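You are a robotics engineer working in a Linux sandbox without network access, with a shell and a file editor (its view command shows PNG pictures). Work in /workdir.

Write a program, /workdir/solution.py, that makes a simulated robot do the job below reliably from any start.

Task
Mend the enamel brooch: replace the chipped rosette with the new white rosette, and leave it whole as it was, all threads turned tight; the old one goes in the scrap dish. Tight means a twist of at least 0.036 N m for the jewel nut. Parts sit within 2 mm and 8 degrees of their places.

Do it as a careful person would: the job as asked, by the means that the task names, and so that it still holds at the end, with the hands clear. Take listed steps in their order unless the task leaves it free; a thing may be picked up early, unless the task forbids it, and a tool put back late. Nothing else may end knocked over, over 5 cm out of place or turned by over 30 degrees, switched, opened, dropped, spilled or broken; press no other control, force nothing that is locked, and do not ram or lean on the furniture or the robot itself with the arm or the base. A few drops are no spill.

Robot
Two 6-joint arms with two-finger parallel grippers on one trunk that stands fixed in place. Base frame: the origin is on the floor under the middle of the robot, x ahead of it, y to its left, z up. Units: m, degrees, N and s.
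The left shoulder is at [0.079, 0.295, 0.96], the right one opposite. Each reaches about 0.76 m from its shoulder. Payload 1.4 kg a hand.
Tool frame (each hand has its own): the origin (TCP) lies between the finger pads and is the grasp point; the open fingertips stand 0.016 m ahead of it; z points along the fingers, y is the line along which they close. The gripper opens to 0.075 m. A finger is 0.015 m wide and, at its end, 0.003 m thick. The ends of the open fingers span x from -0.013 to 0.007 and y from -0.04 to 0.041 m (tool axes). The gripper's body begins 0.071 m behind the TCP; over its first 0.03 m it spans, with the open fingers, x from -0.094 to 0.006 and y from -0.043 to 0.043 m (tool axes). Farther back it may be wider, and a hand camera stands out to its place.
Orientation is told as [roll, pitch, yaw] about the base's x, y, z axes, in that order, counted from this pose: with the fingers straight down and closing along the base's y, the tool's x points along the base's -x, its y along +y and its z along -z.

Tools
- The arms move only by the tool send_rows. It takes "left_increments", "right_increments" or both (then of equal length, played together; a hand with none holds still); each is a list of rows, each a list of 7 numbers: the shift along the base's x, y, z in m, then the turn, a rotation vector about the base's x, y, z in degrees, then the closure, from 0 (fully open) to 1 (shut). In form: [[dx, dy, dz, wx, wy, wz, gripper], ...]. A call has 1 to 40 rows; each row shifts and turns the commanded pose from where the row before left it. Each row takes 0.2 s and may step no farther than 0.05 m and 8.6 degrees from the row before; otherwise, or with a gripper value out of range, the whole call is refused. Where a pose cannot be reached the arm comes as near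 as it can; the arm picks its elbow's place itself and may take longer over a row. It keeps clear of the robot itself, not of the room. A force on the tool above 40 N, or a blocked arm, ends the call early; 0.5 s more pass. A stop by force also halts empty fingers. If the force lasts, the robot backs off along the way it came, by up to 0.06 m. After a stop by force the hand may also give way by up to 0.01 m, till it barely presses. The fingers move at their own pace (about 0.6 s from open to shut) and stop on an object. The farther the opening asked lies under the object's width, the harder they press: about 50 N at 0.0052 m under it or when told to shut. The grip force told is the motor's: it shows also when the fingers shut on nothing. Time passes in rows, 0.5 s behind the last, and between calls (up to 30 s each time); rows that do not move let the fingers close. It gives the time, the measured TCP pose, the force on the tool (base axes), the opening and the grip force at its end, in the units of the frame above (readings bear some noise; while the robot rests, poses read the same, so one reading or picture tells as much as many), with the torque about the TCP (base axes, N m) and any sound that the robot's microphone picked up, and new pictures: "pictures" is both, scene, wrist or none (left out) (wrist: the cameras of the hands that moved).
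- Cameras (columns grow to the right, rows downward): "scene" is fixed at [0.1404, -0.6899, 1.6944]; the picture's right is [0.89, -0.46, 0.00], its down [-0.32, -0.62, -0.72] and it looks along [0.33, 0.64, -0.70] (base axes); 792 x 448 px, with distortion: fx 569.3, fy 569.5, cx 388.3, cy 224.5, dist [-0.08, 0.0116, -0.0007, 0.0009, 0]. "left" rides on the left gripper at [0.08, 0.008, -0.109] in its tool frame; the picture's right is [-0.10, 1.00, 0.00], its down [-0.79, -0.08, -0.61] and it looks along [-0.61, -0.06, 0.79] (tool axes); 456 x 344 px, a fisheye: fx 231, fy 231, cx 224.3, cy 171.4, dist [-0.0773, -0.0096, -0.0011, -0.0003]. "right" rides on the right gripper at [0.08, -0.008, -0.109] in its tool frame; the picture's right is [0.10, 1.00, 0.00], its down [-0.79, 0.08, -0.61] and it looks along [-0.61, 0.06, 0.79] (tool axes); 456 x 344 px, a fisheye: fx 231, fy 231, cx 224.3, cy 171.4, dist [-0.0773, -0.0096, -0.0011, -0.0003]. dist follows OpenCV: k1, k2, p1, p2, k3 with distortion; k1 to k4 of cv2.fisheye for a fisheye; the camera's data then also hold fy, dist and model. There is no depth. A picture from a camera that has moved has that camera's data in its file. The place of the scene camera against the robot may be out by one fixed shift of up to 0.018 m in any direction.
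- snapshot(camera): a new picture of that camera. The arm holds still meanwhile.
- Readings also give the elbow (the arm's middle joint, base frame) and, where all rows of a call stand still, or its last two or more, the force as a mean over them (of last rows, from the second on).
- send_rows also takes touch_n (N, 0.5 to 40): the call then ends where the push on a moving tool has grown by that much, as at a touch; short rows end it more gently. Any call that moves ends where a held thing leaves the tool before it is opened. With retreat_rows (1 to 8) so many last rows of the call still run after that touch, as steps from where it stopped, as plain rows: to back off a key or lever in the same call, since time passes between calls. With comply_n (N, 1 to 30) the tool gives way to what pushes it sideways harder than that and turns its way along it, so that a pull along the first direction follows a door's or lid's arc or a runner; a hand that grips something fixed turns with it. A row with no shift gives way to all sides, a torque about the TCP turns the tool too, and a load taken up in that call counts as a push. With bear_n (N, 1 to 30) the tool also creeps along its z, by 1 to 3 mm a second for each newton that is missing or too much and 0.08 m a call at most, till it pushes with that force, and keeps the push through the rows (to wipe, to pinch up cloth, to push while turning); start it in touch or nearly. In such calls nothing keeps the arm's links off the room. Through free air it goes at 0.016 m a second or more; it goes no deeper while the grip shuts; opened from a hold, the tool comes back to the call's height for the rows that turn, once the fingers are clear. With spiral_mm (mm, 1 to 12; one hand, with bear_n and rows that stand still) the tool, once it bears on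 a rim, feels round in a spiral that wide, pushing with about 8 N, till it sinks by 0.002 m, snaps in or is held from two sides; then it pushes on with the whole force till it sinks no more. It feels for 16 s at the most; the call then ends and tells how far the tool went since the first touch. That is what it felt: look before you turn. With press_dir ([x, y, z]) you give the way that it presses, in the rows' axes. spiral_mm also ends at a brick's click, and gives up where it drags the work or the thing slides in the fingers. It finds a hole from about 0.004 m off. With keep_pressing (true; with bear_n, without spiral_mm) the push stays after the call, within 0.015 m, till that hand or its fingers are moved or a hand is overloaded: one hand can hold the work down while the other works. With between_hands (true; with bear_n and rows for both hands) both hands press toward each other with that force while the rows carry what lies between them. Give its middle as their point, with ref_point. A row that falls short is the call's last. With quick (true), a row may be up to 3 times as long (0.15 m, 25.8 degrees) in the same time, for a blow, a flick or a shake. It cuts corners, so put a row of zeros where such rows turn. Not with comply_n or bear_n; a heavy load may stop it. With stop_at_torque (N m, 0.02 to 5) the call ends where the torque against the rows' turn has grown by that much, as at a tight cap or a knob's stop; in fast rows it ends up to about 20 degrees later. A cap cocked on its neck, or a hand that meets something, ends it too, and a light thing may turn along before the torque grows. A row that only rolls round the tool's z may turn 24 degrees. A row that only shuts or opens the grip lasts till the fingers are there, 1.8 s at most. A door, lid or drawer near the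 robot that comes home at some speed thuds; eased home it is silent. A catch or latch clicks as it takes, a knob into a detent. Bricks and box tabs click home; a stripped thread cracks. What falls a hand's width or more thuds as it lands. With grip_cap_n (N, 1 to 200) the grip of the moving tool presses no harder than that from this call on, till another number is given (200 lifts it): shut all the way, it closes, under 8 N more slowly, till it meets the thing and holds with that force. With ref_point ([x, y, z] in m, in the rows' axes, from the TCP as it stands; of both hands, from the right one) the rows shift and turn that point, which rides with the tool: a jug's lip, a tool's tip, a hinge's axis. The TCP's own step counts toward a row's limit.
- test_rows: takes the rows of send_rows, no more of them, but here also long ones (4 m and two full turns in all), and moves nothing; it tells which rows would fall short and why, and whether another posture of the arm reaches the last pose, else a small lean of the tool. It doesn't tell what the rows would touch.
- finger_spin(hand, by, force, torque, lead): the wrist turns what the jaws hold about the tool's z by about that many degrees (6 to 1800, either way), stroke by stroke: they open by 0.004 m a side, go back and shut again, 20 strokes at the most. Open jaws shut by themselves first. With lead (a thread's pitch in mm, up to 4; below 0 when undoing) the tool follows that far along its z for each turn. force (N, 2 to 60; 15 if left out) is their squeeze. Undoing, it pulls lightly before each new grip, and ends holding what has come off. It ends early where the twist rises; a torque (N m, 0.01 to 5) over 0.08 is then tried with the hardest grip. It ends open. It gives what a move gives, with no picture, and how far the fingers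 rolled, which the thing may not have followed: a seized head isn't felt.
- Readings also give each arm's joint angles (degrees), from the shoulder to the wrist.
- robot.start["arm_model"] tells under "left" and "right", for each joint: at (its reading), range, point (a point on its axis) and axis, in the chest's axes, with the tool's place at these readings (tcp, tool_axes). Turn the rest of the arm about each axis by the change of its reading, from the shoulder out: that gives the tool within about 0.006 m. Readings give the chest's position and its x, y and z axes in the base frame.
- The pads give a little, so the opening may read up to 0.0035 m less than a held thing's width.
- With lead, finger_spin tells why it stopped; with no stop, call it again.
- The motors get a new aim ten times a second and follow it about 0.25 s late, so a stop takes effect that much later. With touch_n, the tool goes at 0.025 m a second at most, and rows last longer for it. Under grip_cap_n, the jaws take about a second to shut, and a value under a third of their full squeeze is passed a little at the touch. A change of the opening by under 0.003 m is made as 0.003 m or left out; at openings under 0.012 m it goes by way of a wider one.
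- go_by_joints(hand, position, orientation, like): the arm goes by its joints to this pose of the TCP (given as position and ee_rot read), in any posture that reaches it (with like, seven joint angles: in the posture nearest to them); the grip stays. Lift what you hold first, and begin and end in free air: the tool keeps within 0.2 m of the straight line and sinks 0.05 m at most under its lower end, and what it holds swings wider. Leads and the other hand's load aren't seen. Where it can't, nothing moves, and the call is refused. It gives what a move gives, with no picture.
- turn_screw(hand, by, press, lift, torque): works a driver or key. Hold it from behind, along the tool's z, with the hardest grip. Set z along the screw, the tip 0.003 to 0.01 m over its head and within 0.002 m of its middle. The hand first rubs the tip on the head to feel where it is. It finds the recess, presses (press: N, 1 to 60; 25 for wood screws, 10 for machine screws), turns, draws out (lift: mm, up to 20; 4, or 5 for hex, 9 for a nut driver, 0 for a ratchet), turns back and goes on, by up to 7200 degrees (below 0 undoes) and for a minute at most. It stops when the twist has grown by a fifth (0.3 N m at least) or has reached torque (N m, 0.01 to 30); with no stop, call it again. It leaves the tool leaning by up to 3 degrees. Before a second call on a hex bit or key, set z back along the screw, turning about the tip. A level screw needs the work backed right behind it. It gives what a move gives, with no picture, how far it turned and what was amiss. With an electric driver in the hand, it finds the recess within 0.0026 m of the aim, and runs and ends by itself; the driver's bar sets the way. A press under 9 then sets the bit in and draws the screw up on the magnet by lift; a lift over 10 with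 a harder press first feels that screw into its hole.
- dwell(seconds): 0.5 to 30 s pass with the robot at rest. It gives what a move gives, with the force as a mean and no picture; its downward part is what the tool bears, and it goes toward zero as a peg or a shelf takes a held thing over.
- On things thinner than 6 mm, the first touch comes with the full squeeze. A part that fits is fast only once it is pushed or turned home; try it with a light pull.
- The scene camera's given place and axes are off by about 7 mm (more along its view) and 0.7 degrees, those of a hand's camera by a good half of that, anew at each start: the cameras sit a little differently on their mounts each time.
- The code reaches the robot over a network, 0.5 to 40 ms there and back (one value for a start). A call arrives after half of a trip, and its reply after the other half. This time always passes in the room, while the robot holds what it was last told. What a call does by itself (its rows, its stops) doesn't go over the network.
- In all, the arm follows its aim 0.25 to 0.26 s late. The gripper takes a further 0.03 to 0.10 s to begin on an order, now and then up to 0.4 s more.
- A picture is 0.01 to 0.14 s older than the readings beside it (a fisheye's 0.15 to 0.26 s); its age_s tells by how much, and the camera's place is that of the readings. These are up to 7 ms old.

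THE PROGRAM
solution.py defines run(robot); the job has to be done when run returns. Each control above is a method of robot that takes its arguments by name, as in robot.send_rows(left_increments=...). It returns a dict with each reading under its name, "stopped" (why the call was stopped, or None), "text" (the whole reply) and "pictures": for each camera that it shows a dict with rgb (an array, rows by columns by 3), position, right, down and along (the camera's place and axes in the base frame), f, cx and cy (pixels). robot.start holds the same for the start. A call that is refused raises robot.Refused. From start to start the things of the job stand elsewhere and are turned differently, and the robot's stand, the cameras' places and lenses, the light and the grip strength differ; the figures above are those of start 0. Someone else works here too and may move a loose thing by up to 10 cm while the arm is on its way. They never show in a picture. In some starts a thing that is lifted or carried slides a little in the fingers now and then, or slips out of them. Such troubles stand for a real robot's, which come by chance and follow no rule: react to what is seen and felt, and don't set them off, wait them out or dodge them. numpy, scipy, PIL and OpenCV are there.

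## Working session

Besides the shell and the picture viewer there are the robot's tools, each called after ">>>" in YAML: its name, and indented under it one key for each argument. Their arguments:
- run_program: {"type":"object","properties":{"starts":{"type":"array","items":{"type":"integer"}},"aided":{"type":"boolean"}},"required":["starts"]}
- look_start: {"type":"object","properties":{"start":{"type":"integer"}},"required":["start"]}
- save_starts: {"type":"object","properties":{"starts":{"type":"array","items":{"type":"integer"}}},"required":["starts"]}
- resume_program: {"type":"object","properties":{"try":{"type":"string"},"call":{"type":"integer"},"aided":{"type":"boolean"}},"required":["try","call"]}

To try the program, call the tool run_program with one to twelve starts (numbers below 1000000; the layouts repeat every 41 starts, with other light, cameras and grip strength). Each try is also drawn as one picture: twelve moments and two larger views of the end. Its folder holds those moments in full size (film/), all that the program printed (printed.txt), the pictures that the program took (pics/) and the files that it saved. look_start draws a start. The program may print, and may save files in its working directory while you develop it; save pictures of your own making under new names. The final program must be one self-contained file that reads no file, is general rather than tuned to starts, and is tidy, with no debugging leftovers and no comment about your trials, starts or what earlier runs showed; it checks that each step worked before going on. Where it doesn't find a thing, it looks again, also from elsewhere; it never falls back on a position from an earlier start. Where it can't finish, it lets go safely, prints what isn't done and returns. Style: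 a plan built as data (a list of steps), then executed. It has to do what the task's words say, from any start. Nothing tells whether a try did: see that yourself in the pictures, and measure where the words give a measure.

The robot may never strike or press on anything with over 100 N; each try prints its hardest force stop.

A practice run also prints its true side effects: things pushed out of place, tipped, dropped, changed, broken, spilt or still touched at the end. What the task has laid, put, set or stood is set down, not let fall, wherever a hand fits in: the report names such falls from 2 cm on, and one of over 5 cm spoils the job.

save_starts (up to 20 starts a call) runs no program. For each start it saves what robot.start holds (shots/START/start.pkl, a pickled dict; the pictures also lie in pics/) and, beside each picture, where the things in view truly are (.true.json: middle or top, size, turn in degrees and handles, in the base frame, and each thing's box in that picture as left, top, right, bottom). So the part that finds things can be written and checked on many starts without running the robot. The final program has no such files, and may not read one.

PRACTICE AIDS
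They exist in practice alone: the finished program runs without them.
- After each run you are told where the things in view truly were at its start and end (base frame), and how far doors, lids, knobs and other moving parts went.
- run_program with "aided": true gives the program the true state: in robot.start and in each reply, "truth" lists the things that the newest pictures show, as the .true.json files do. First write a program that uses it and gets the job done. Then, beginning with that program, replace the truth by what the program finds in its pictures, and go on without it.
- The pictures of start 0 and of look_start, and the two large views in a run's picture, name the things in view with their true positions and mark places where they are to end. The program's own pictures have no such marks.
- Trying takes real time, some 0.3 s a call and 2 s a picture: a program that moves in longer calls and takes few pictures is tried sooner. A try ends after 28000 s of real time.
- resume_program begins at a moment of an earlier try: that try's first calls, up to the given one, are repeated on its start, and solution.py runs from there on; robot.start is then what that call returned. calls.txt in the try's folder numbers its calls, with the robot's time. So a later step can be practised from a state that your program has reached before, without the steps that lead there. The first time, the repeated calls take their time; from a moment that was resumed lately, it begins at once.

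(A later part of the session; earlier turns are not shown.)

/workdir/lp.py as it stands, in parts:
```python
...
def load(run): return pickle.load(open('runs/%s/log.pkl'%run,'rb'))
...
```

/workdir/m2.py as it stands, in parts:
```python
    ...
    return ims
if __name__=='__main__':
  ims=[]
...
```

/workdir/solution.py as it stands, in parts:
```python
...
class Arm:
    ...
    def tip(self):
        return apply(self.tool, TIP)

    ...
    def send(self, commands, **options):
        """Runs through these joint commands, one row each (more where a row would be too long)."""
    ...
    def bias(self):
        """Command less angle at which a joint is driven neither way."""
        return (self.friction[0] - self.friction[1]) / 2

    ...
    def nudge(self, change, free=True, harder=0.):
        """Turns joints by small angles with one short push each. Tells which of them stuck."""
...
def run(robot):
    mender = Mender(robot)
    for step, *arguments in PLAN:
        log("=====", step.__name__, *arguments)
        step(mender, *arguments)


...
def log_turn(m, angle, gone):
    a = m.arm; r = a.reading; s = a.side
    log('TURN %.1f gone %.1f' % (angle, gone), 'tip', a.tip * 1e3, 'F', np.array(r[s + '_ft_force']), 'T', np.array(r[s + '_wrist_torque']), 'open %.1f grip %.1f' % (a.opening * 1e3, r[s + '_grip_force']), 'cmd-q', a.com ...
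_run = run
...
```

>>> run_program:
  starts: [2]
  aided: true

```text
start 2: the program crashed; ended at 751 s after 615 calls; force stops 0; side effects: none; picture: runs/022_start2/film.png
truly, at the start (base frame, m): new white rosette middle [0.368, 0.125, 0.77], turned -80.0 degrees; pink rosette middle [0.408, 0.03, 0.794], turned -90.0 degrees; yellow rosette middle [0.408, 0.03, 0.8], turned -90.0 degrees; jewel nut middle [0.408, 0.03, 0.809], turned -90.0 degrees; chipped rosette middle [0.408, 0.03, 0.789], turned -90.0 degrees; scrap dish top [0.428, -0.13, 0.763], turned 180.0 degrees; brooch back middle [0.397, 0.03, 0.791], turned -90.0 degrees; scrap dish middle [0.428, -0.13, 0.768], turned -90.0 degrees; brooch board middle [0.408, 0.03, 0.766], turned -90.0 degrees; orange earring card middle [0.58, 0.25, 0.753], turned -85.0 degrees; brooch leaflet middle [0.652, -0.02, 0.883], turned -90.0 degrees; padded mailer middle [0.63, -0.32, 0.757], turned -88.0 degrees; purple earring card middle [0.665, 0.245, 0.753], turned -94.0 degrees
truly, at the end (base frame, m): new white rosette middle [0.408, 0.03, 0.789], turned -91.0 degrees; pink rosette middle [0.408, 0.03, 0.794], turned -88.0 degrees; yellow rosette middle [0.408, 0.03, 0.8], turned -86.0 degrees; jewel nut middle [0.347, -0.029, 0.765], turned -12.0 degrees; chipped rosette middle [0.429, -0.123, 0.766], turned -2.0 degrees; scrap dish top [0.427, -0.13, 0.763], turned -180.0 degrees; brooch back middle [0.397, 0.03, 0.791], turned -90.0 degrees; brooch board middle [0.408, 0.03, 0.766], turned -90.0 degrees; scrap dish middle [0.427, -0.13, 0.768], turned -90.0 degrees; brooch leaflet middle [0.652, -0.02, 0.883], turned -90.0 degrees; orange earring card middle [0.58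, 0.25, 0.753], turned -85.0 degrees; scarf middle [0.464, -0.544, 0.773], its own corners [[0.435, -0.571, 0.755], [0.385, -0.63, 0.797], [0.397, -0.458, 0.75], [0.499, -0.441, 0.75]], 23% lying open; padded mailer middle [0.63, -0.32, 0.757], turned -88.0 degrees; purple earring card middle [0.665, 0.245, 0.753], turned -94.0 degrees
 0.59 45.33] 
      jewel [-61 -59   6] y-12 t0 | yellow [ 0  0 48] y-86 t1 | pink [-1  1 35] y-88 t0 | chipped [  21 -153    7] y-2 t0 | new [ 0  1 30] y-91 t0 | brooch [-12   0  32] y-90 t0 | brooch [0 0 7] y-90 t0
607 look True 1.00 tip [ 0.26  0.29 41.72] tilt 1.7 yaw -26.2 open 26.2 jump [ 0.11  0.32 -0.12] 
607      fit yellow rosette [-0.11  0.15 37.97] yaw 33.9 tilt 0.3 share 0.93 in hand [ 0.18 -0.36  3.75] 
607      fit back [ 0.43 -0.18 26.97] yaw -0.4 tilt 0.2 share 1.00 
607 slide [-0.11  0.15 37.97] 
      jewel [-61 -59   6] y-12 t0 | yellow [ 0  0 41] y-86 t1 | pink [ 0  0 35] y-88 t0 | chipped [  21 -153    7] y-2 t0 | new [ 0  0 30] y-91 t0 | brooch [-11   0  32] y-90 t0 | brooch [0 0 7] y-90 t0
610 look True 1.00 tip [-1.87  1.82 68.17] tilt 2.2 yaw -26.2 open 38.2 jump [-0.76 -0.49 -0.57] 
610      fit back [ 0.6  -0.47 26.99] yaw -0.6 tilt 0.1 share 1.00 
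610      fit yellow rosette [-0.07  0.02 38.19] yaw 33.5 tilt 0.1 share 1.00 
610 ===== screw_on jewel nut 
      jewel [-61 -59   6] y-12 t0 | yellow [ 0  0 41] y-86 t0 | pink [ 0  0 35] y-88 t0 | chipped [  21 -153    7] y-2 t0 | new [ 0  0 30] y-91 t0 | brooch [-11   0  32] y-90 t0 | brooch [0 0 7] y-90 t0
610      fit jewel nut [-60.13 -60.41   0.01] yaw 179.5 tilt 0.0 share 0.96 
610 take jewel nut -15.0 0 
613 look True 1.00 tip [-61.61 -59.32  69.84] tilt 0.4 yaw -15.0 open 29.3 jump [ 1.05 -0.6   0.84] 
613      fit back [ 0.25  0.4  26.99] yaw 0.6 tilt 0.1 share 1.00 
615 look True 1.00 tip [-61.34 -59.5   26.29] tilt 0.2 yaw -15.1 open 29.3 jump [0.73 0.   1.08] 
615      fit back [ 0.24 -0.02 27.  ] yaw 0.1 tilt 0.1 share 0.76 
615      fit jewel nut [-59.61 -59.36  -0.01] yaw 179.5 tilt 0.0 share 0.46 
real 759 cpu 14 calls 616
Traceback (most recent call last):
  File "solution.py", line 1570, in run
    try: _run(ROBOT)
         ~~~~^^^^^^^
  File "solution.py", line 1506, in run
    step(mender, *arguments)
    ~~~~^^^^^^^^^^^^^^^^^^^^
  File "solution.py", line 1462, in screw_on
    self.take(nut, shift(z=seat) @ turn("z", yaw_of(nut.pose)))
    ~~~~~~~~~^^^^^^^^^^^^^^^^^^^^^^^^^^^^^^^^^^^^^^^^^^^^^^^^^^
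  File "solution.py", line 1177, in take
    raise Slipped(f"the {thing.name} is not where it was")
<run_path>.Slipped: the jewel nut is not where it was
```

```bash
cd /workdir; wc -l src/*; grep -v "fit back" runs/022_start2/printed.txt | cut -c1-210 | head -150
```

```text
   78 src/a_base.py
  171 src/b_pic.py
  132 src/c_board.py
  356 src/d_arm.py
  158 src/e_parts.py
  611 src/f_job.py
   68 src/z_dev.py
 1574 total
0 ===== survey 
      jewel [ 0  0 50] y-90 t0 | yellow [ 0  0 41] y-90 t0 | pink [ 0  0 35] y-90 t0 | chipped [ 0  0 30] y-90 t0 | new [-40  95  11] y-80 t0 | brooch [-11   0  32] y-90 t0 | brooch [0 0 7] y-90 t0
3 mount [-0.04 -2.15 -5.61] 0.33 
5      fit dish [  18. -148.    0.] yaw -60.0 tilt 0.0 share 0.03 
5      fit new rosette [-39.98  94.6    8.01] yaw 10.2 tilt 0.0 share 1.00 
8 mount [-0.18 -1.83 -5.46] 0.29 
11 mount [-0.33 -1.89 -5.34] 0.27 
12 look True 1.00 tip [-1.58 -0.57 72.41] tilt 0.2 yaw -0.2 open 50.4 jump [ 0.16  0.05 -0.43] 
12      fit chipped rosette [-0.02 -0.08 26.98] yaw -0.4 tilt 0.1 share 0.92 
12      fit pink rosette [ 0.15 -0.07 32.57] yaw 29.9 tilt 0.1 share 0.98 
12      fit yellow rosette [-0.31 -0.04 38.16] yaw 30.7 tilt 0.0 share 1.00 
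12 ===== unscrew jewel nut 
      jewel [ 0  0 50] y-90 t0 | yellow [ 0  0 41] y-90 t0 | pink [ 0  0 35] y-90 t0 | chipped [ 0  0 30] y-90 t0 | new [-40  95  11] y-80 t0 | brooch [-11   0  32] y-90 t0 | brooch [0 0 7] y-90 t0
12 strokes 10 -125.81 54.19 
15 look True 0.97 tip [-2.38  2.1  63.79] tilt 10.1 yaw -126.0 open 36.5 jump [-0.88 -1.65 -0.26] 
15      miss [ 2.48 -1.78 -1.66 -0.91 -1.19  0.36] 
17 look True 0.97 tip [-0.69  0.79 63.73] tilt 10.1 yaw -126.0 open 36.5 jump [ 0.12 -1.24 -0.11] 
17      miss [ 0.87 -0.09 -1.6  -0.63 -0.88  0.29] 
18 look True 0.98 tip [-0.59  0.75 63.73] tilt 10.1 yaw -126.0 open 36.5 jump [0.03 0.12 0.  ] 
18      miss [  0.68  -0.21 -15.6   -0.63  -0.89   0.3 ] 
28 look True 0.94 tip [-0.87  3.04 47.27] tilt 9.6 yaw -125.5 open 36.5 jump [ 1.48 -0.87 -0.14] 
28      miss [ 1.05 -2.34  0.86 -1.73 -1.38 -0.14] 
33 look True 0.94 tip [ 0.72 -0.1  48.58] tilt 10.1 yaw -125.5 open 36.5 jump [-0.55  0.65 -0.55] 
33      miss [-0.6   0.86 -0.45 -0.98 -1.26 -0.13] 
38 look True 0.94 tip [ 0.22  1.43 47.56] tilt 9.9 yaw -125.7 open 36.5 jump [ 0.33 -0.32  0.16] 
38      miss [ 0.07 -1.14  0.57 -1.32 -1.3   0.  ] 
43 look True 0.92 tip [ 0.15 -0.01 47.68] tilt 10.2 yaw -126.4 open 36.5 jump [-0.36 -0.38  0.45] 
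43      miss [ 0.15  0.65  0.45 -0.91 -1.4   0.76] 
45 TURN 180.6 gone 180.2 tip [ 1.36 -1.51 47.82] F [-1.1  1.4  0. ] T [ 0.02 -0.04 -0.04] open 12.3 grip 27.5 cmd-q [-0.06 -0.12  0.33  0.24 -0.11  0.13] None 
48 look True 0.94 tip [ 3.1   4.21 48.8 ] tilt 9.8 yaw -125.1 open 36.3 jump [ 1.72 -0.68 -0.18] 
48      miss [-2.97 -3.43 -0.37 -0.14  0.06 -0.69] 
51 look True 0.93 tip [ 0.55  1.3  48.78] tilt 9.5 yaw -125.4 open 36.3 jump [ 0.56 -0.05 -0.19] 
51      miss [-0.43 -0.83 -0.35 -0.4   0.21 -0.45] 
53 look True 0.94 tip [ 0.09  0.44 48.79] tilt 9.8 yaw -125.6 open 36.3 jump [-0.07  0.1   0.  ] 
53      miss [ 0.1  -0.03 -0.36 -0.16  0.05 -0.16] 
55 TURN 179.8 gone 179.3 tip [ 1.82 -0.61 48.78] F [ 1.4 -0.5  0.4] T [ 0.04 -0.03 -0.04] open 12.5 grip 15.8 cmd-q [ 0.01 -0.12  0.26  0.33 -0.42  0.41] None 
58 look True 0.93 tip [ 1.43  4.31 48.44] tilt 9.8 yaw -125.0 open 36.5 jump [ 0.31 -0.4  -0.07] 
58      miss [-1.18 -3.74  0.29 -0.3  -0.1  -0.79] 
61 look True 0.93 tip [ 0.21  0.49 48.47] tilt 9.9 yaw -125.3 open 36.5 jump [-0.36 -0.06 -0.02] 
61      miss [-0.2   0.25  0.26 -0.06  0.11 -0.48] 
63 TURN 179.5 gone 179.1 tip [ 0.68 -0.45 49.05] F [-0.3  0.5  0.1] T [-0.02 -0.03 -0.05] open 12.5 grip 16.5 cmd-q [-0.04  0.02  0.05  0.32 -0.34  0.17] None 
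66 look True 0.94 tip [ 1.74  4.13 48.33] tilt 9.6 yaw -125.2 open 36.5 jump [0.77 0.01 0.57] 
66      miss [-1.66 -3.22  0.7  -0.41  0.09 -0.57] 
71 look True 0.94 tip [ 0.13  0.07 49.76] tilt 10.9 yaw -125.9 open 36.5 jump [-0.39  0.24 -0.04] 
71      miss [-0.04  0.46 -0.74  0.82 -0.46  0.1 ] 
73 TURN 180.1 gone 179.7 tip [ 0.81 -0.36 51.26] F [-1.9  1.8  0.4] T [ 0.01 -0.04 -0.04] open 12.5 grip 16.3 cmd-q [-0.07  0.22 -0.04  0.23 -0.48  0.16] None 
76 look True 0.95 tip [ 0.17  4.67 49.6 ] tilt 9.7 yaw -125.3 open 36.5 jump [ 0.02 -0.22  0.26] 
76      miss [-0.24 -3.98 -0.28 -0.5  -0.22 -0.43] 
81 look True 0.93 tip [-0.84  0.85 49.52] tilt 10.8 yaw -125.9 open 36.5 jump [-0.12 -0.26  0.17] 
81      miss [ 0.58 -0.9  -0.19  0.56 -0.61  0.06] 
83 look True 0.93 tip [-0.5  -0.16 49.56] tilt 11.0 yaw -125.9 open 36.5 jump [0.08 0.08 0.17] 
83      miss [ 0.21  0.37 -0.23  0.84 -0.58  0.06] 
85 TURN 180.1 gone 179.7 tip [ 0.63 -0.77 50.87] F [-0.6  1.  -0.4] T [-0.02  0.01 -0.05] open 12.5 grip 16.8 cmd-q [-0.1   0.1   0.07  0.17 -0.5   0.09] None 
88 look True 0.94 tip [ 4.48  1.5  53.78] tilt 9.9 yaw -125.0 open 36.5 jump [ 0.01  0.36 -0.63] 
88      miss [-4.6  -1.17 -4.15  0.34  0.67 -0.88] 
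93 look True 0.93 tip [-0.79  0.6  49.01] tilt 9.4 yaw -125.8 open 36.5 jump [ 0.29 -0.61  0.63] 
93      miss [ 0.71 -0.3   0.61 -0.67  0.17  0.03] 
95 TURN 180.1 gone 179.6 tip [ 1.15 -0.91 49.09] F [ 1.5 -0.3  0.4] T [0.01 0.   0.  ] open 12.5 grip 15.6 cmd-q [-0.11 -0.25  0.44 -0.07 -0.55  0.18] None 
98 look True 0.94 tip [ 2.19  2.42 49.42] tilt 9.8 yaw -125.3 open 36.5 jump [-0.14  0.74 -0.08] 
98      miss [-2.1  -2.22  0.51 -0.21  0.06 -0.47] 
101 look True 0.94 tip [ 0.16  0.25 49.48] tilt 9.4 yaw -125.4 open 36.5 jump [ 0.35 -0.22  0.05] 
101      miss [-0.16 -0.04  0.45 -0.51  0.23 -0.35] 
103 TURN 179.6 gone 179.2 tip [ 1.2  -1.78 49.84] F [ 2.9 -1.3  1.2] T [ 0.08  0.05 -0.04] open 12.5 grip 16.2 cmd-q [-0.14 -0.2   0.5  -0.09 -0.52  0.14] None 
106 look True 0.93 tip [-1.4   5.16 48.54] tilt 9.7 yaw -125.3 open 36.5 jump [-0.06 -0.23 -0.25] 
106      miss [ 1.53 -4.87  1.68 -0.78 -0.51 -0.46] 
109 look True 0.93 tip [ 0.03  0.71 49.73] tilt 10.5 yaw -125.8 open 36.5 jump [ 0.02  0.05 -0.02] 
109      miss [ 0.1  -0.46  0.49  0.4  -0.27 -0.01] 
111 TURN 180.0 gone 179.6 tip [ 0.48 -1.19 51.31] F [-3.5  1.9  0.3] T [ 0.   -0.05  0.02] open 12.5 grip 16.2 cmd-q [-0.11  0.25 -0.02  0.1  -0.6   0.12] None 
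114 look True 0.93 tip [-0.18  3.03 50.95] tilt 9.7 yaw -125.3 open 36.5 jump [-0.35 -0.41  0.33] 
114      miss [ 0.18 -2.53 -0.43 -0.44 -0.13 -0.43] 
117 look True 0.94 tip [-0.02  0.   50.74] tilt 10.5 yaw -125.4 open 36.5 jump [-0.53  0.22 -0.29] 
117      miss [ 0.03  0.54 -0.22  0.41 -0.26 -0.39] 
119 TURN 179.7 gone 179.2 tip [ 1.26 -0.76 51.09] F [-0.9  1.2  0.6] T [0.01 0.01 0.  ] open 12.5 grip 16.2 cmd-q [-0.1   0.2  -0.24  0.65 -0.38  0.22] None 
122 look True 0.94 tip [ 0.92  3.73 51.55] tilt 9.7 yaw -125.2 open 36.5 jump [-0.03 -0.02 -0.38] 
122      miss [-0.93 -3.59 -0.73 -0.32  0.12 -0.56] 
127 look True 0.94 tip [ 0.35  1.08 50.14] tilt 10.5 yaw -125.8 open 36.5 jump [ 0.86  0.12 -0.3 ] 
127      miss [-0.02 -1.1   0.69  0.57 -0.02 -0.01] 
132 look True 0.94 tip [ 0.96 -0.92 51.6 ] tilt 10.8 yaw -125.5 open 36.5 jump [-0.63  0.65 -0.41] 
132      miss [-0.71  1.29 -0.78  1.01  0.04 -0.33] 
134 look True 0.94 tip [ 0.44  0.2  50.83] tilt 10.6 yaw -125.5 open 36.5 jump [ 0.2  -0.18  0.03] 
134      miss [-0.08 -0.01 -0.01  0.74  0.01 -0.32] 
136 TURN 179.7 gone 179.4 tip [ 0.34 -0.69 51.72] F [-2.3  1.9  0.7] T [ 0.   -0.04 -0.01] open 12.5 grip 15.3 cmd-q [-0.14  0.42 -0.6   0.65 -0.6   0.04] None 
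139 look True 0.94 tip [ 3.09  1.45 51.81] tilt 9.9 yaw -125.4 open 36.5 jump [ 0.03  0.26 -0.23] 
139      miss [-3.31 -1.28 -0.69  0.1   0.32 -0.45] 
144 look True 0.94 tip [-0.76  0.79 50.29] tilt 9.7 yaw -125.8 open 36.5 jump [ 0.01  0.19 -0.12] 
144      miss [ 0.62 -0.99  0.83 -0.36  0.07  0.  ] 
146 look True 0.93 tip [-0.03 -0.47 51.22] tilt 9.9 yaw -125.8 open 36.5 jump [-0.46  0.43 -0.35] 
146      miss [ 0.04  1.42 -0.1  -0.05  0.13 -0.01] 
148 look True 0.93 tip [-0.46  1.06 51.31] tilt 9.6 yaw -125.8 open 36.5 jump [ 0.15 -0.45 -0.07] 
148      miss [ 0.29 -0.86 -0.18 -0.47  0.08  0.01] 
150 look True 0.93 tip [-0.27 -0.48 51.26] tilt 9.8 yaw -125.9 open 36.5 jump [-0.08  0.17 -0.01] 
150      miss [ 0.18  0.93 -0.14 -0.11  0.11  0.04] 
152 look True 0.94 tip [ 0.34  0.49 51.25] tilt 9.5 yaw -125.6 open 36.5 jump [ 0.04 -0.13 -0.1 ] 
152      miss [-0.48 -0.43 -0.13 -0.36  0.28 -0.22] 
154 TURN 179.8 gone 179.2 tip [ 0.75 -1.68 51.31] F [2.4 0.4 2.2] T [-0.02  0.   -0.03] open 12.5 grip 15.2 cmd-q [-0.07  0.05  0.06  0.4  -0.5   0.38] None 
157 look True 0.98 tip [-0.33  1.61 51.12] tilt 10.5 yaw -47.2 open 36.5 jump [ 2.02 -0.88 -0.33] 
157      miss [ 0.73 -2.84  0.3   0.21  0.5  -0.47] 
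159 look True 0.98 tip [ 0.79 -1.27 51.13] tilt 11.2 yaw -47.5 open 36.5 jump [-0.45  0.05  0.14] 
159      miss [-0.37  0.13  0.29  0.98  0.68 -0.11] 
161 TURN 101.7 gone 101.1 tip [ 0.02  0.56 51.63] F [-0.9  0.4 -0.3] T [-0.02  0.   -0.03] open 12.5 grip 13.0 cmd-q [-0.03  0.35 -0.54  0.2  -0.75  0.36] None 
164 look True 0.95 tip [ 4.84  0.59 52.84] tilt 10.0 yaw -125.2 open 35.5 jump [0.21 3.71 0.43] 
164      miss [-4.51 -0.66 -1.25 -0.14 -0.15 -0.58] 
167 look True 0.93 tip [-0.37 -0.71 51.24] tilt 10.3 yaw -125.8 open 35.5 jump [-0.73 -0.67  0.49] 
167      miss [ 0.49  0.39  0.35 -0.27 -0.85  0.09] 
169 look True 0.92 tip [-0.34 -0.76 51.24] tilt 10.3 yaw -125.8 open 12.5 jump [ 0.04 -0.05 -0.  ] 
169      fit jewel nut [-0.66 -0.65 47.27] yaw -0.0 tilt 0.0 share 0.85 
170 TURN 180.0 gone 179.5 tip [ 3.27 -1.06 51.32] F [ 0.2 -0.8  0.1] T [ 0.03 -0.02 -0.02] open 12.5 grip 16.7 cmd-q [-0.04 -0.07  0.07  0.38 -0.17  0.29] None 
172 look True 1.00 tip [ 0.89 -0.55 56.03] tilt 10.9 yaw 53.9 open 12.5 jump [ 0.8   2.96 -0.54] 
172      fit jewel nut [ 1.06 -0.67 52.02] yaw 179.7 tilt 0.7 share 0.79 in hand [ 0.75 -0.12  3.93] 
172      fit pink rosette [ 1.87  0.73 30.35] yaw 34.0 tilt 0.7 share 0.97 
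172 pull 4.68 [ 1.02  0.33 -2.25] 
      jewel [ 0 -1 58] y-11 t1 | yellow [ 0 -1 41] y-87 t0 | pink [ 0 -1 35] y-87 t0 | chipped [ 0 -1 30] y-87 t0 | new [-40  95  11] y-80 t0 | brooch [-11  -1  32] y-89 t0 | brooch [0 0 7] y-90 t0
173 ===== lay_aside jewel nut 
      jewel [-3  0 71] y-11 t1 | yellow [ 0 -1 41] y-87 t0 | pink [ 0 -1 35] y-87 t0 | chipped [ 0 -1 30] y-87 t0 | new [-40  95  11] y-80 t0 | brooch [-11  -1  32] y-89 t0 | brooch [0 0 7] y-90 t0
175 look True 0.99 tip [-59.79 -57.56  70.29] tilt 10.6 yaw 53.7 open 12.5 jump [ 0.39 -0.05  0.21] 
175      fit jewel nut [-59.54 -57.15  66.3 ] yaw 179.5 tilt 0.3 share 1.00 in hand [0.26 0.09 4.01] 
177 look True 1.00 tip [-61.17 -56.75  20.25] tilt 10.6 yaw 53.8 open 12.5 jump [0.02 1.23 0.29] 
177      fit jewel nut [-60.7  -56.57  16.25] yaw 179.6 tilt 0.4 share 1.00 in hand [ 0.32 -0.23  4.01] 
177      miss [  0.7   -3.43 -10.25  -0.38   0.07   0.06] 
solution.py:318: RuntimeWarning: Mean of empty slice.
  shares = [agree[seen].mean()] + [agree[seen & (kind == 2)].mean() + .2] * int((seen & (kind == 2)).sum() > 15)
numpy/_core/_methods.py:144: RuntimeWarning: invalid value encountered in scalar divide
  ret = ret.dtype.type(ret / rcount)
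182 look True 1.00 tip [-60.91 -59.3   10.26] tilt 10.1 yaw 53.8 open 12.5 jump [-0.76  0.18 -0.04] 
182      fit jewel nut [-60.68 -59.15   6.26] yaw 179.6 tilt 0.2 share 1.00 in hand [ 0.45 -0.04  3.98] 
182      miss [ 0.68 -0.85 -0.26  0.05 -0.18  0.06] 
186 look True 1.00 tip [-60.38 -59.58   3.88] tilt 10.3 yaw 53.8 open 12.5 jump [-0.28 -0.34 -0.59] 
186      fit jewel nut [-59.87 -59.37  -0.12] yaw 179.5 tilt 0.4 share 1.00 in hand [ 0.24 -0.2   4.02] 
189 look True 0.97 tip [-60.26 -58.43  69.18] tilt 10.5 yaw 53.7 open 24.5 jump [-0.66 -1.04  0.16] 
189      fit jewel nut [-59.82 -57.81  -0.  ] yaw 179.5 tilt 0.0 share 0.82 
189 ===== lay_aside yellow rosette 
      jewel [-61 -59   6] y-12 t0 | yellow [ 0 -1 41] y-87 t0 | pink [ 0 -1 35] y-87 t0 | chipped [ 0 -1 30] y-87 t0 | new [-40  95  11] y-80 t0 | brooch [-11  -1  32] y-89 t0 | brooch [0 0 7] y-90 t0
189 take yellow rosette -29.29 0 
192 look True 1.00 tip [ 1.09 -3.   74.7 ] tilt 0.7 yaw -29.2 open 45.4 jump [-3.2  -0.61 -0.64] 
194 look True 1.00 tip [-1.8  -0.79 57.69] tilt 0.4 yaw -29.2 open 45.4 jump [-0.42 -0.36  0.43] 
194      fit yellow rosette [-0.54 -0.59 38.19] yaw 33.5 tilt 0.1 share 0.94 
194      miss [ 1.26  0.2  -2.69  0.08 -0.37  2.71] 
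197 look True 1.00 tip [ 0.39 -1.36 56.57] tilt 0.2 yaw -26.7 open 45.4 jump [-0.3   0.11  0.1 ] 
197      fit yellow rosette [-0.47 -0.58 38.19] yaw 33.3 tilt 0.1 share 0.98 
197      miss [-0.86  0.77 -1.57  0.18  0.02  0.01] 
202 look True 1.00 tip [-0.76 -0.43 42.46] tilt 0.7 yaw -26.7 open 45.4 jump [-0.03  0.24 -0.04] 
202      fit yellow rosette [-0.34 -0.43 38.19] yaw 33.7 tilt 0.1 share 0.93 
202      miss [ 0.42 -0.   -1.06 -0.32 -0.66  0.37] 
207 look True 1.00 tip [-0.5  -0.57 42.21] tilt 0.5 yaw -26.4 open 45.4 jump [-0.46 -0.04 -1.2 ] 
207      fit yellow rosette [-0.38 -0.29 38.19] yaw 33.2 tilt 0.1 share 0.87 
207      miss [ 0.12  0.28 -0.81 -0.21 -0.46 -0.43] 
211 look True 1.00 tip [-0.15 -0.3  41.52] tilt 0.4 yaw -27.0 open 45.4 jump [-0.37 -0.03 -0.54] 
211      fit yellow rosette [-0.38 -0.46 38.19] yaw 34.1 tilt 0.1 share 0.91 
211      miss [-0.23 -0.16 -0.12 -0.17 -0.38  1.11] 
213 look True 1.00 tip [-0.17 -0.26 41.52] tilt 0.4 yaw -27.0 open 26.2 jump [ 0.09 -0.04  0.  ] 
```

```bash
cd /workdir; grep -v "fit back" runs/022_start2/printed.txt | cut -c1-170 | awk 'NR>150' | grep -v "^ *jewel" | grep -E "=====|take|slide|dish|over post|pushed|in hand|False|TEXT|STOP" | cut -c1-150 | head -150
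```

```text
218      fit yellow rosette [ 0.25  0.25 46.56] yaw 34.5 tilt 0.7 share 0.71 in hand [ 0.43 -0.15  3.32] 
218 slide [ 0.25  0.25 46.56] 
223      fit yellow rosette [-0.16 -1.15 53.07] yaw 34.5 tilt 0.6 share 0.71 in hand [ 0.41 -0.37  3.31] 
223 slide [-0.16 -1.15 53.07] 
226      fit yellow rosette [-77.78  32.7   65.33] yaw 34.1 tilt 0.8 share 0.93 in hand [ 0.18 -0.22  3.31] 
228      fit yellow rosette [-76.08  31.23  14.81] yaw 34.0 tilt 0.4 share 0.89 in hand [ 0.27 -0.13  3.31] 
233      fit yellow rosette [-74.24  29.64   8.18] yaw 34.2 tilt 0.2 share 0.93 in hand [ 0.27 -0.24  3.31] 
235      fit yellow rosette [-74.99  29.99   7.  ] yaw 34.6 tilt 0.4 share 0.96 in hand [ 0.31 -0.18  3.31] 
242      fit yellow rosette [-74.81  30.33   0.27] yaw 35.5 tilt 0.4 share 0.96 in hand [ 0.07 -0.29  3.31] 
245 ===== lay_aside pink rosette 
245 take pink rosette -30.1 0 
272      fit pink rosette [-0.64 -0.96 38.08] yaw 32.1 tilt 0.5 share 0.94 in hand [-0.04 -0.36  2.78] 
272 slide [-0.64 -0.96 38.08] 
280      fit pink rosette [ 0.62 -0.93 47.05] yaw 32.0 tilt 0.1 share 0.94 in hand [-0.11 -0.4   2.78] 
280 slide [ 0.62 -0.93 47.05] 
286      fit pink rosette [ 0.32 -0.22 49.55] yaw 31.9 tilt 0.2 share 0.91 in hand [-0.07 -0.38  2.78] 
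286 slide [ 0.32 -0.22 49.55] 
291      fit pink rosette [ 0.39 -1.04 53.34] yaw 32.1 tilt 0.3 share 0.94 in hand [-0.1  -0.44  2.78] 
291 slide [ 0.39 -1.04 53.34] 
295      fit pink rosette [ 11.5  118.36  68.16] yaw 32.0 tilt 0.7 share 0.94 in hand [-0.04 -0.43  2.79] 
297      fit pink rosette [ 11.9  118.34  13.49] yaw 32.2 tilt 0.6 share 0.91 in hand [-0.26 -0.39  2.77] 
302      fit pink rosette [ 15.76 119.21   6.44] yaw 31.9 tilt 0.1 share 0.94 in hand [-0.31 -0.4   2.77] 
307      fit pink rosette [ 14.22 120.47   0.19] yaw 31.9 tilt 0.3 share 0.97 in hand [-0.31 -0.42  2.77] 
310 ===== scrap chipped rosette 
310 take chipped rosette -22.89 0 
339      fit chipped rosette [-0.62 -0.05 35.22] yaw 0.7 tilt 0.3 share 0.88 in hand [ 0.85 -0.32  3.47] 
339 slide [-0.62 -0.05 35.22] 
345      fit chipped rosette [ 0.25  0.3  43.09] yaw 0.9 tilt 0.7 share 0.90 in hand [ 0.88 -0.27  3.47] 
345 slide [ 0.25  0.3  43.09] 
351      fit chipped rosette [ 0.08 -1.04 51.63] yaw 0.9 tilt 0.8 share 0.89 in hand [ 0.88 -0.3   3.48] 
351 slide [ 0.08 -1.04 51.63] 
354      fit chipped rosette [ 0.81 -0.53 53.78] yaw 0.9 tilt 0.7 share 0.86 in hand [ 0.91 -0.28  3.48] 
354 slide [ 0.81 -0.53 53.78] 
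355 dish spot [20.   -9.48 13.75  0.01] 
357      fit chipped rosette [  17.06 -146.84   84.  ] yaw 12.1 tilt 19.7 share 0.54 in hand [ 0.88 -0.3   3.52] 
357      fit dish [  22. -154.    0.] yaw 12.0 tilt 0.0 share 0.05 
357 dish spot [10.   65.38 16.45  0.01] 
359      fit chipped rosette [  17.42 -147.55   61.04] yaw 86.9 tilt 8.2 share 0.81 in hand [0.96 0.05 3.48] 
361      fit chipped rosette [  20.84 -151.83   23.42] yaw 86.8 tilt 9.6 share 0.86 in hand [ 0.8  -0.03  3.46] 
365      fit chipped rosette [  21.8  -154.12   14.99] yaw 87.3 tilt 9.9 share 0.93 in hand [ 0.74 -0.03  3.46] 
371      fit chipped rosette [  23.17 -154.      9.74] yaw 87.3 tilt 10.4 share 0.90 in hand [ 0.72 -0.04  3.46] 
374 ===== thread_on new rosette 
376 take new rosette -12.34 0 
412      fit new rosette [-0.5   0.47 67.16] yaw -0.5 tilt 0.2 share 0.98 in hand [ 0.62 -0.49  3.53] 
423      fit new rosette [-0.44 -0.2  49.77] yaw 0.1 tilt 1.2 share 1.00 in hand [ 0.59 -0.51  3.52] 
426      fit new rosette [ 0.18  0.26 51.17] yaw -0.9 tilt 1.0 share 1.00 in hand [ 0.59 -0.52  3.52] 
426 over post [0 0] 
432      fit new rosette [ 3.86 -2.51 47.62] yaw 0.2 tilt 0.4 share 0.98 in hand [ 0.47 -0.44  3.55] 
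432 pushed [ 3.86 -2.51 47.62] 
435      fit new rosette [ 3.91 -2.33 50.49] yaw 0.1 tilt 0.4 share 1.00 in hand [ 0.45 -0.4   3.56] 
440      fit new rosette [ 0.64 -1.55 51.3 ] yaw 0.4 tilt 1.2 share 1.00 in hand [ 0.45 -0.42  3.56] 
445      fit new rosette [ 1.13 -0.66 51.39] yaw -0.3 tilt 1.2 share 1.00 in hand [ 0.45 -0.41  3.56] 
445 over post [0 0] 
451      fit new rosette [-0.65  0.79 42.46] yaw -0.1 tilt 1.8 share 0.98 in hand [ 0.34 -0.44  3.54] 
451 pushed [-0.65  0.79 42.46] 
459      fit new rosette [-0.9   0.51 33.65] yaw -0.0 tilt 1.2 share 0.96 in hand [ 0.38 -0.46  3.53] 
459 slide [-0.9   0.51 33.65] 
464      fit new rosette [ 0.33  0.62 26.99] yaw -0.3 tilt 0.5 share 0.98 in hand [ 0.37 -0.36  3.57] 
464 slide [ 0.33  0.62 26.99] 
467 ===== thread_on pink rosette 
467 take pink rosette -27.28 0 
490      fit pink rosette [ 0.59  1.31 67.07] yaw 32.2 tilt 0.6 share 0.97 in hand [-0.17 -0.42  3.48] 
501      fit pink rosette [ 3.48 -1.56 51.91] yaw 31.7 tilt 0.7 share 0.97 in hand [-0.21 -0.42  3.49] 
506      fit pink rosette [ 1.46 -0.73 49.74] yaw 31.9 tilt 1.1 share 0.97 in hand [-0.24 -0.42  3.48] 
511      fit pink rosette [ 0.95 -0.44 50.2 ] yaw 32.3 tilt 1.0 share 0.97 in hand [-0.21 -0.45  3.49] 
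516      fit pink rosette [ 0.5   0.66 51.93] yaw 31.4 tilt 0.9 share 0.97 in hand [-0.2  -0.4   3.49] 
521      fit pink rosette [-0.64  0.99 49.9 ] yaw 32.0 tilt 1.0 share 0.97 in hand [-0.19 -0.46  3.48] 
525 over post [0 0] 
531      fit pink rosette [ 0.7   0.13 45.94] yaw 32.0 tilt 0.9 share 0.94 in hand [-0.22 -0.37  3.49] 
531 pushed [ 0.7   0.13 45.94] 
538      fit pink rosette [ 0.33  0.25 39.42] yaw 32.1 tilt 1.1 share 0.97 in hand [-0.25 -0.36  3.49] 
538 slide [ 0.33  0.25 39.42] 
545      fit pink rosette [-0.23  0.62 32.33] yaw 32.2 tilt 1.0 share 0.94 in hand [-0.2  -0.28  3.48] 
545 slide [-0.23  0.62 32.33] 
548 ===== thread_on yellow rosette 
548 take yellow rosette -25.35 0 
571      fit yellow rosette [-1.14  0.37 68.9 ] yaw 34.3 tilt 0.4 share 0.90 in hand [ 0.36 -0.28  3.77] 
582      fit yellow rosette [-1.1   1.63 50.1 ] yaw 34.9 tilt 0.3 share 0.83 in hand [ 0.57 -0.22  3.76] 
587      fit yellow rosette [-1.44  0.51 50.2 ] yaw 34.0 tilt 0.5 share 0.90 in hand [ 0.55 -0.3   3.75] 
592      fit yellow rosette [-0.6   0.92 50.53] yaw 33.7 tilt 0.5 share 0.76 in hand [ 0.58 -0.16  3.75] 
594      fit yellow rosette [ 0.38 -0.82 51.26] yaw 35.8 tilt 0.3 share 0.76 in hand [-0.01 -0.72  3.76] 
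596      fit yellow rosette [-0.31  0.5  51.38] yaw 33.2 tilt 0.7 share 0.77 in hand [ 0.64 -0.26  3.75] 
596 over post [0 0] 
602      fit yellow rosette [-1.01  0.59 45.33] yaw 34.7 tilt 0.2 share 0.97 in hand [ 0.52 -0.36  3.76] 
602 pushed [-1.01  0.59 45.33] 
607      fit yellow rosette [-0.11  0.15 37.97] yaw 33.9 tilt 0.3 share 0.93 in hand [ 0.18 -0.36  3.75] 
607 slide [-0.11  0.15 37.97] 
610 ===== screw_on jewel nut 
610 take jewel nut -15.0 0 
    self.take(nut, shift(z=seat) @ turn("z", yaw_of(nut.pose)))
  File "solution.py", line 1177, in take
```

```bash
cd /workdir; cp solution.py runs/022_start2/sol.py; ls runs/022_start2 | head; cat > replay.py <<'E'
import sys,pickle,io,contextlib,os,numpy as np
def replay(run,hook=None,sol=None,quiet=True):
    f=sol or ('/workdir/runs/%s/solution.py'%run if os.path.exists('/workdir/runs/%s/solution.py'%run) else '/workdir/runs/%s/sol.py'%run)
    g={'__name__':'x'}; exec(compile(open(f).read(),f,'exec'),g)
    g['RESUME']=(run,10**6)
    class Robot:
        class Refused(Exception): pass
        def __getattr__(s,n): raise g['Until']
    if hook: hook(g)
    cwd=os.getcwd(); os.makedirs('/tmp/rp',exist_ok=True); os.chdir('/tmp/rp')
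    try:
        with contextlib.redirect_stdout(io.StringIO() if quiet else sys.stdout): g['run'](Robot())
    except Exception as e: print('ended',repr(e))
    os.chdir(cwd); return g
def sends(run):
    D=[]
    def hook(g):
        A=g['Arm']; send=A.send; nudge=A.nudge
        def s2(self,commands,**o):
            d=dict(i=len(g['ROBOT'].log),side=self.side,q0=self.q.copy(),c0=self.command.copy(),cmds=np.array(commands),bias=self.bias.copy(),pulse=self.pulse.copy(),fr=self.friction.copy(),nudge=getattr(self,'_n',None),closure=self.closure,z=self.tip[2],play=self.play.copy())
            self._n=None; r=send(self,commands,**o); d['q1']=self.q.copy(); d['ok']=r; d['t']=self.reading['time']; d['F']=np.r_[self.reading[self.side+'_ft_force'],self.reading[self.side+'_wrist_torque']]; D.append(d); return r
        def n2(self,change,free=True,harder=0.):
            self._n=(change.copy(),free,harder+0*change); return nudge(self,change,free,harder)
        A.send=s2; A.nudge=n2
    replay(run,hook); return D
if __name__=='__main__':
    D=sends(sys.argv[1]); pickle.dump(D,open('runs/%s/sends.pkl'%sys.argv[1],'wb')); print(len(D))
E
python3 replay.py 022_start2; python3 - <<'E'
import pickle,numpy as np
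np.set_printoptions(precision=2,suppress=True,linewidth=220,floatmode='fixed',sign=' ')
D=pickle.load(open('/workdir/runs/022_start2/sends.pkl','rb'))
for d in D:
    if 413<=d['i']<=450 or 491<=d['i']<=512:
        if d['nudge']: print(d['i'],'want',d['nudge'][0][:5],'got',(d['q1']-d['q0'])[:5],'push',(d['cmds'][0]-d['q0'])[:5],'rest',(d['cmds'][1]-d['q1'])[:5],d['nudge'][1])
print(D[-1]['pulse'],D[-1]['fr'])
E
```

```text
calls.txt
film
film.png
log.pkl
notes.pkl
pics
printed.txt
sol.py
solution.py
ended Slipped('the jewel nut is not where it was')
464
413 want [ 0.00  0.53  0.00 -0.50  0.00] got [-0.09 -0.01  0.06 -0.92 -0.03] push [-0.04  2.81 -0.47 -2.23  0.01] rest [ 0.05  0.60 -0.53  0.64  0.04] True
414 want [ 0.00  0.00  0.00  0.76  0.00] got [-0.05 -0.03  0.05  0.86  0.04] push [-0.04  0.06 -0.47  2.33  0.01] rest [ 0.01  0.09 -0.52  0.11 -0.03] True
415 want [ 0.00  0.53  0.00 -0.50  0.00] got [-0.04  0.09 -0.07 -0.53 -0.01] push [-0.04  3.11 -0.47 -1.93  0.01] rest [-0.01  0.50 -0.40  0.24  0.02] True
416 want [ 0.00  0.53  0.00  0.00  0.00] got [ 0.09  0.11  0.14 -0.09  0.02] push [-0.04  3.39 -0.47  0.21  0.01] rest [-0.13  0.48 -0.61  0.30 -0.01] True
417 want [ 0.00  0.53  0.00  0.00  0.00] got [ 0.01  0.08  0.35  0.00  0.02] push [-0.04  3.69 -0.47  0.21  0.01] rest [-0.06  0.51 -0.82  0.21 -0.01] True
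418 want [ 0.00  0.49  0.00 -0.40  0.00] got [ 0.09  0.74 -0.03 -0.10 -0.01] push [-0.04  3.93 -0.47 -1.78  0.01] rest [-0.13 -0.20 -0.44 -0.09  0.02] True
419 want [ 0.00  0.00  0.00 -0.41  0.00] got [-0.04 -0.02 -0.02 -0.30 -0.02] push [-0.04  0.06 -0.47 -2.06  0.01] rest [-0.01  0.08 -0.45  0.10  0.03] True
420 want [ 0.00  0.49  0.00 -0.35  0.00] got [ 0.03  0.95 -0.04 -0.27  0.02] push [-0.04  3.76 -0.47 -2.06  0.01] rest [-0.07 -0.40 -0.43  0.13 -0.01] True
421 want [ 0.00  0.00  0.00 -0.32  0.00] got [-0.03  0.04 -0.02 -0.54  0.02] push [-0.04  0.06 -0.47 -2.07  0.01] rest [-0.01  0.02 -0.45  0.43 -0.01] True
422 want [ 0.00  0.00  0.00  0.36  0.00] got [ 0.01 -0.07  0.09  0.22 -0.03] push [-0.04  0.06 -0.47  1.75  0.01] rest [-0.05  0.13 -0.56  0.35  0.04] True
424 want [ 0.00 -0.16  0.00  0.00  0.00] got [-0.08 -0.19 -0.01 -0.01 -0.01] push [-0.04 -3.03 -0.47  0.21  0.01] rest [ 0.03  0.09 -0.46  0.22  0.02] True
425 want [ 0.00  0.00  0.00  0.11  0.00] got [-0.01  0.02 -0.01  0.09  0.00] push [-0.04  0.06 -0.47  1.54  0.01] rest [-0.03  0.04 -0.46  0.23  0.00] True
427 want [ 0.00  0.48  0.00 -0.31  0.00] got [-0.01  0.60 -0.09 -0.40 -0.03] push [-0.04  3.42 -0.47 -1.91  0.01] rest [-0.03 -0.06 -0.38  0.30  0.03] False
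428 want [ 0.00  0.00  0.59 -0.54  0.00] got [ 0.03 -0.09  0.17 -0.22  0.05] push [-0.04  0.06  1.73 -2.19  0.01] rest [-0.08  0.15 -0.04 -0.11 -0.05] False
429 want [ 0.00  0.00  0.43 -0.31  0.19] got [ 0.01 -0.01  0.67 -0.35  0.17] push [-0.04  0.06  1.51 -1.91  2.16] rest [-0.05  0.06 -0.72  0.25  0.02] False
430 want [ 0.00  0.00 -0.33  0.00  0.00] got [-0.01 -0.03 -0.04 -0.03 -0.00] push [-0.04  0.06 -2.69  0.21  0.01] rest [-0.04  0.08 -0.77  0.24  0.01] False
431 want [ 0.00  0.00 -0.25  0.00  0.00] got [-0.00  0.06 -0.99  0.02 -0.01] push [-0.04  0.06 -2.74  0.21  0.01] rest [-0.04 -0.00  0.27  0.19  0.02] False
433 want [ 0.00 -0.47  0.00  0.49  0.00] got [ 0.02 -0.13 -0.04  0.68  0.01] push [-0.04 -3.40 -0.47  2.03  0.01] rest [-0.06 -0.28 -0.43  0.02 -0.00] False
434 want [ 0.00 -0.32  0.00 -0.28  0.00] got [ 0.01 -0.23 -0.06 -0.36 -0.03] push [-0.04 -3.21 -0.47 -1.87  0.01] rest [-0.05 -0.04 -0.41  0.30  0.03] False
436 want [ 0.00  0.00  0.00  0.81 -0.30] got [-0.03  0.04 -0.03  0.84 -0.34] push [-0.04  0.06 -0.47  2.43 -1.79] rest [-0.01  0.01 -0.44  0.19  0.05] True
437 want [ 0.00  0.00  0.00  0.00  0.00] got [-0.01 -0.01  0.02 -0.05 -0.01] push [-0.04  0.06 -0.47  0.21  0.01] rest [-0.04  0.07 -0.49  0.26  0.01] True
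438 want [ 0.00  0.00  0.00  0.00  0.00] got [-0.02  0.00 -0.00 -0.01 -0.00] push [-0.04  0.06 -0.47  0.21  0.01] rest [-0.02  0.06 -0.47  0.22  0.01] True
439 want [ 0.00  0.00  0.00  0.00  0.00] got [ 0.03 -0.01  0.00  0.01  0.00] push [-0.04  0.06 -0.47  0.21  0.01] rest [-0.07  0.07 -0.47  0.20  0.01] True
441 want [ 0.00  0.00  0.17  0.00  0.25] got [-0.05 -0.00  0.00 -0.01  0.18] push [-0.04  0.06  1.20  0.21  2.23] rest [ 0.01  0.06 -0.30  0.23  0.08] True
442 want [ 0.00  0.00  0.00  0.12  0.00] got [ 0.01  0.01 -0.01  0.20  0.02] push [-0.04  0.06 -0.47  1.55  0.01] rest [-0.05  0.05 -0.46  0.13 -0.01] True
443 want [ 0.00  0.00  0.00  0.00  0.00] got [ 0.01  0.04 -0.09  0.07 -0.01] push [-0.04  0.06 -0.47  0.21  0.01] rest [-0.06  0.02 -0.38  0.14  0.02] True
444 want [ 0.00  0.00  0.00 -0.24  0.00] got [ 0.01  0.01 -0.00 -0.31 -0.00] push [-0.04  0.06 -0.47 -1.82  0.01] rest [-0.05  0.05 -0.47  0.29  0.01] True
446 want [ 0.00  0.44  0.00 -0.13  0.00] got [ 0.02  0.39  0.12 -0.15 -0.02] push [-0.04  3.37 -0.47 -1.64  0.01] rest [-0.06  0.10 -0.59  0.23  0.03] False
447 want [ 0.00  0.37  0.00 -0.21  0.00] got [-0.06 -0.06  0.47 -0.60 -0.04] push [-0.04  3.29 -0.47 -1.73  0.01] rest [ 0.02  0.49 -0.94  0.60  0.05] False
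448 want [ 0.00  0.00  0.36 -0.28  0.16] got [ 0.09 -0.06  1.33 -0.90  0.23] push [-0.04  0.06  1.60 -1.82  2.17] rest [-0.13  0.12 -1.44  0.83 -0.06] False
449 want [ 0.00 -0.42  0.00 -0.17  0.00] got [ 0.01 -1.07  0.81 -0.50 -0.06] push [-0.04 -3.34 -0.47 -1.68  0.01] rest [-0.05  0.70 -1.28  0.54  0.07] False
450 want [ 0.00  0.00  0.14 -0.33  0.00] got [-0.02 -0.07  0.89 -0.78 -0.04] push [-0.04  0.06  1.32 -1.88  0.01] rest [-0.02  0.13 -1.22  0.66  0.05] False
491 want [ 0.00  0.54  0.00 -0.57 -0.38] got [ 0.01  1.14 -0.01 -0.36 -0.30] push [-0.00  3.42 -0.45 -2.11 -1.82] rest [-0.01 -0.58 -0.44 -0.16 -0.07] True
492 want [ 0.00  0.00  0.00 -0.58  0.00] got [-0.04  0.06 -0.09 -0.71  0.05] push [-0.00  0.02 -0.45 -2.27  0.01] rest [ 0.04 -0.05 -0.36  0.18 -0.05] True
493 want [ 0.00  0.52  0.00 -0.11 -0.26] got [ 0.06  0.88 -0.10  0.08 -0.30] push [-0.00  3.05 -0.45 -1.58 -1.72] rest [-0.07 -0.35 -0.35 -0.13  0.05] True
494 want [ 0.00  0.00  0.00 -0.31  0.00] got [-0.03  0.08 -0.14 -0.20 -0.03] push [-0.00  0.02 -0.45 -1.96  0.01] rest [ 0.03 -0.06 -0.31 -0.06  0.04] True
495 want [ 0.00  0.00  0.00  0.00  0.00] got [ 0.02 -0.07  0.11 -0.12  0.00] push [-0.00  0.02 -0.45  0.05  0.01] rest [-0.02  0.09 -0.56  0.17  0.01] True
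496 want [ 0.00  0.00  0.13  0.00  0.00] got [ 0.00  0.02 -0.01  0.09 -0.00] push [-0.00  0.02  1.13  0.05  0.01] rest [-0.01  0.00 -0.31 -0.04  0.01] True
497 want [ 0.00  0.00  0.13  0.00  0.00] got [ 0.06 -0.01  0.34 -0.03  0.04] push [-0.00  0.02  1.27  0.05  0.01] rest [-0.07  0.03 -0.67  0.08 -0.04] True
498 want [ 0.00  0.00 -0.30  0.00  0.35] got [ 0.01 -0.04 -0.62 -0.11  0.37] push [-0.00  0.02 -2.62  0.05  2.32] rest [-0.02  0.05 -0.13  0.16 -0.00] True
499 want [ 0.00  0.00  0.48  0.00  0.00] got [-0.09 -0.04  0.90  0.00 -0.08] push [-0.00  0.02  1.57  0.05  0.01] rest [ 0.09  0.06 -0.86  0.05  0.09] True
500 want [ 0.00 -0.23  0.00 -0.33  0.00] got [-0.06 -0.37 -0.11 -0.80 -0.04] push [-0.00 -3.25 -0.45 -2.07  0.01] rest [ 0.06  0.16 -0.34  0.52  0.05] True
502 want [ 0.00  0.00  0.22  0.66  0.00] got [-0.06  0.07  0.01  0.38  0.02] push [-0.00  0.02  0.95  1.89  0.01] rest [ 0.06 -0.05 -0.25  0.33 -0.01] True
503 want [ 0.00  0.00  0.00  0.41  0.00] got [-0.02 -0.00 -0.09  0.67  0.02] push [-0.00  0.02 -0.45  1.78  0.01] rest [ 0.01  0.02 -0.36 -0.21 -0.01] True
504 want [ 0.00  0.26  0.00 -0.45 -0.19] got [ 0.00  0.28  0.12 -0.38 -0.14] push [-0.00  2.47 -0.45 -1.89 -1.60] rest [-0.01 -0.01 -0.57 -0.02 -0.04] True
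505 want [ 0.00  0.00  0.00 -0.08  0.00] got [-0.02 -0.05  0.04 -0.49  0.02] push [-0.00  0.02 -0.45 -1.48  0.01] rest [ 0.02  0.07 -0.49  0.46 -0.01] True
507 want [ 0.00 -0.16  0.00  0.46  0.00] got [-0.02  0.00 -0.03  0.44  0.01] push [-0.00 -3.06 -0.45  1.66  0.01] rest [ 0.01 -0.14 -0.42  0.08 -0.00] True
508 want [ 0.00 -0.11  0.00  0.00  0.00] got [ 0.01 -0.60  0.64 -0.23 -0.00] push [-0.00 -3.16 -0.45  0.05  0.01] rest [-0.02  0.50 -1.09  0.28  0.01] True
509 want [ 0.00  0.24  0.00 -0.29  0.00] got [ 0.06  0.05  0.35 -0.72 -0.01] push [-0.00  2.43 -0.45 -1.45  0.01] rest [-0.06  0.20 -0.80  0.48  0.02] True
510 want [ 0.00  0.00  0.00  0.23  0.00] got [ 0.01 -0.02  0.00  0.05 -0.01] push [-0.00  0.02 -0.45  1.39  0.01] rest [-0.01  0.04 -0.45  0.23  0.02] True
512 want [ 0.00 -0.12  0.00  0.24  0.00] got [ 0.04 -0.19 -0.03  0.15  0.02] push [-0.00 -2.83 -0.45  1.58  0.01] rest [-0.04  0.09 -0.42  0.14 -0.01] True
[[ 0.83  2.57  0.65  1.33  1.71  0.85]
 [ 0.64  2.37  2.15  0.91  1.36  1.54]] [[ 0.56  1.76  0.27  1.40  0.92  0.97]
 [ 0.53  1.52  1.40  0.76  0.90  0.68]]/workdir/runs/022_start2/solution.py:318: RuntimeWarning: Mean of empty slice.
  shares = [agree[seen].mean()] + [agree[seen & (kind == 2)].mean() + .2] * int((seen & (kind == 2)).sum() > 15)
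numpy/_core/_methods.py:144: RuntimeWarning: invalid value encountered in scalar divide
  ret = ret.dtype.type(ret / rcount)
```

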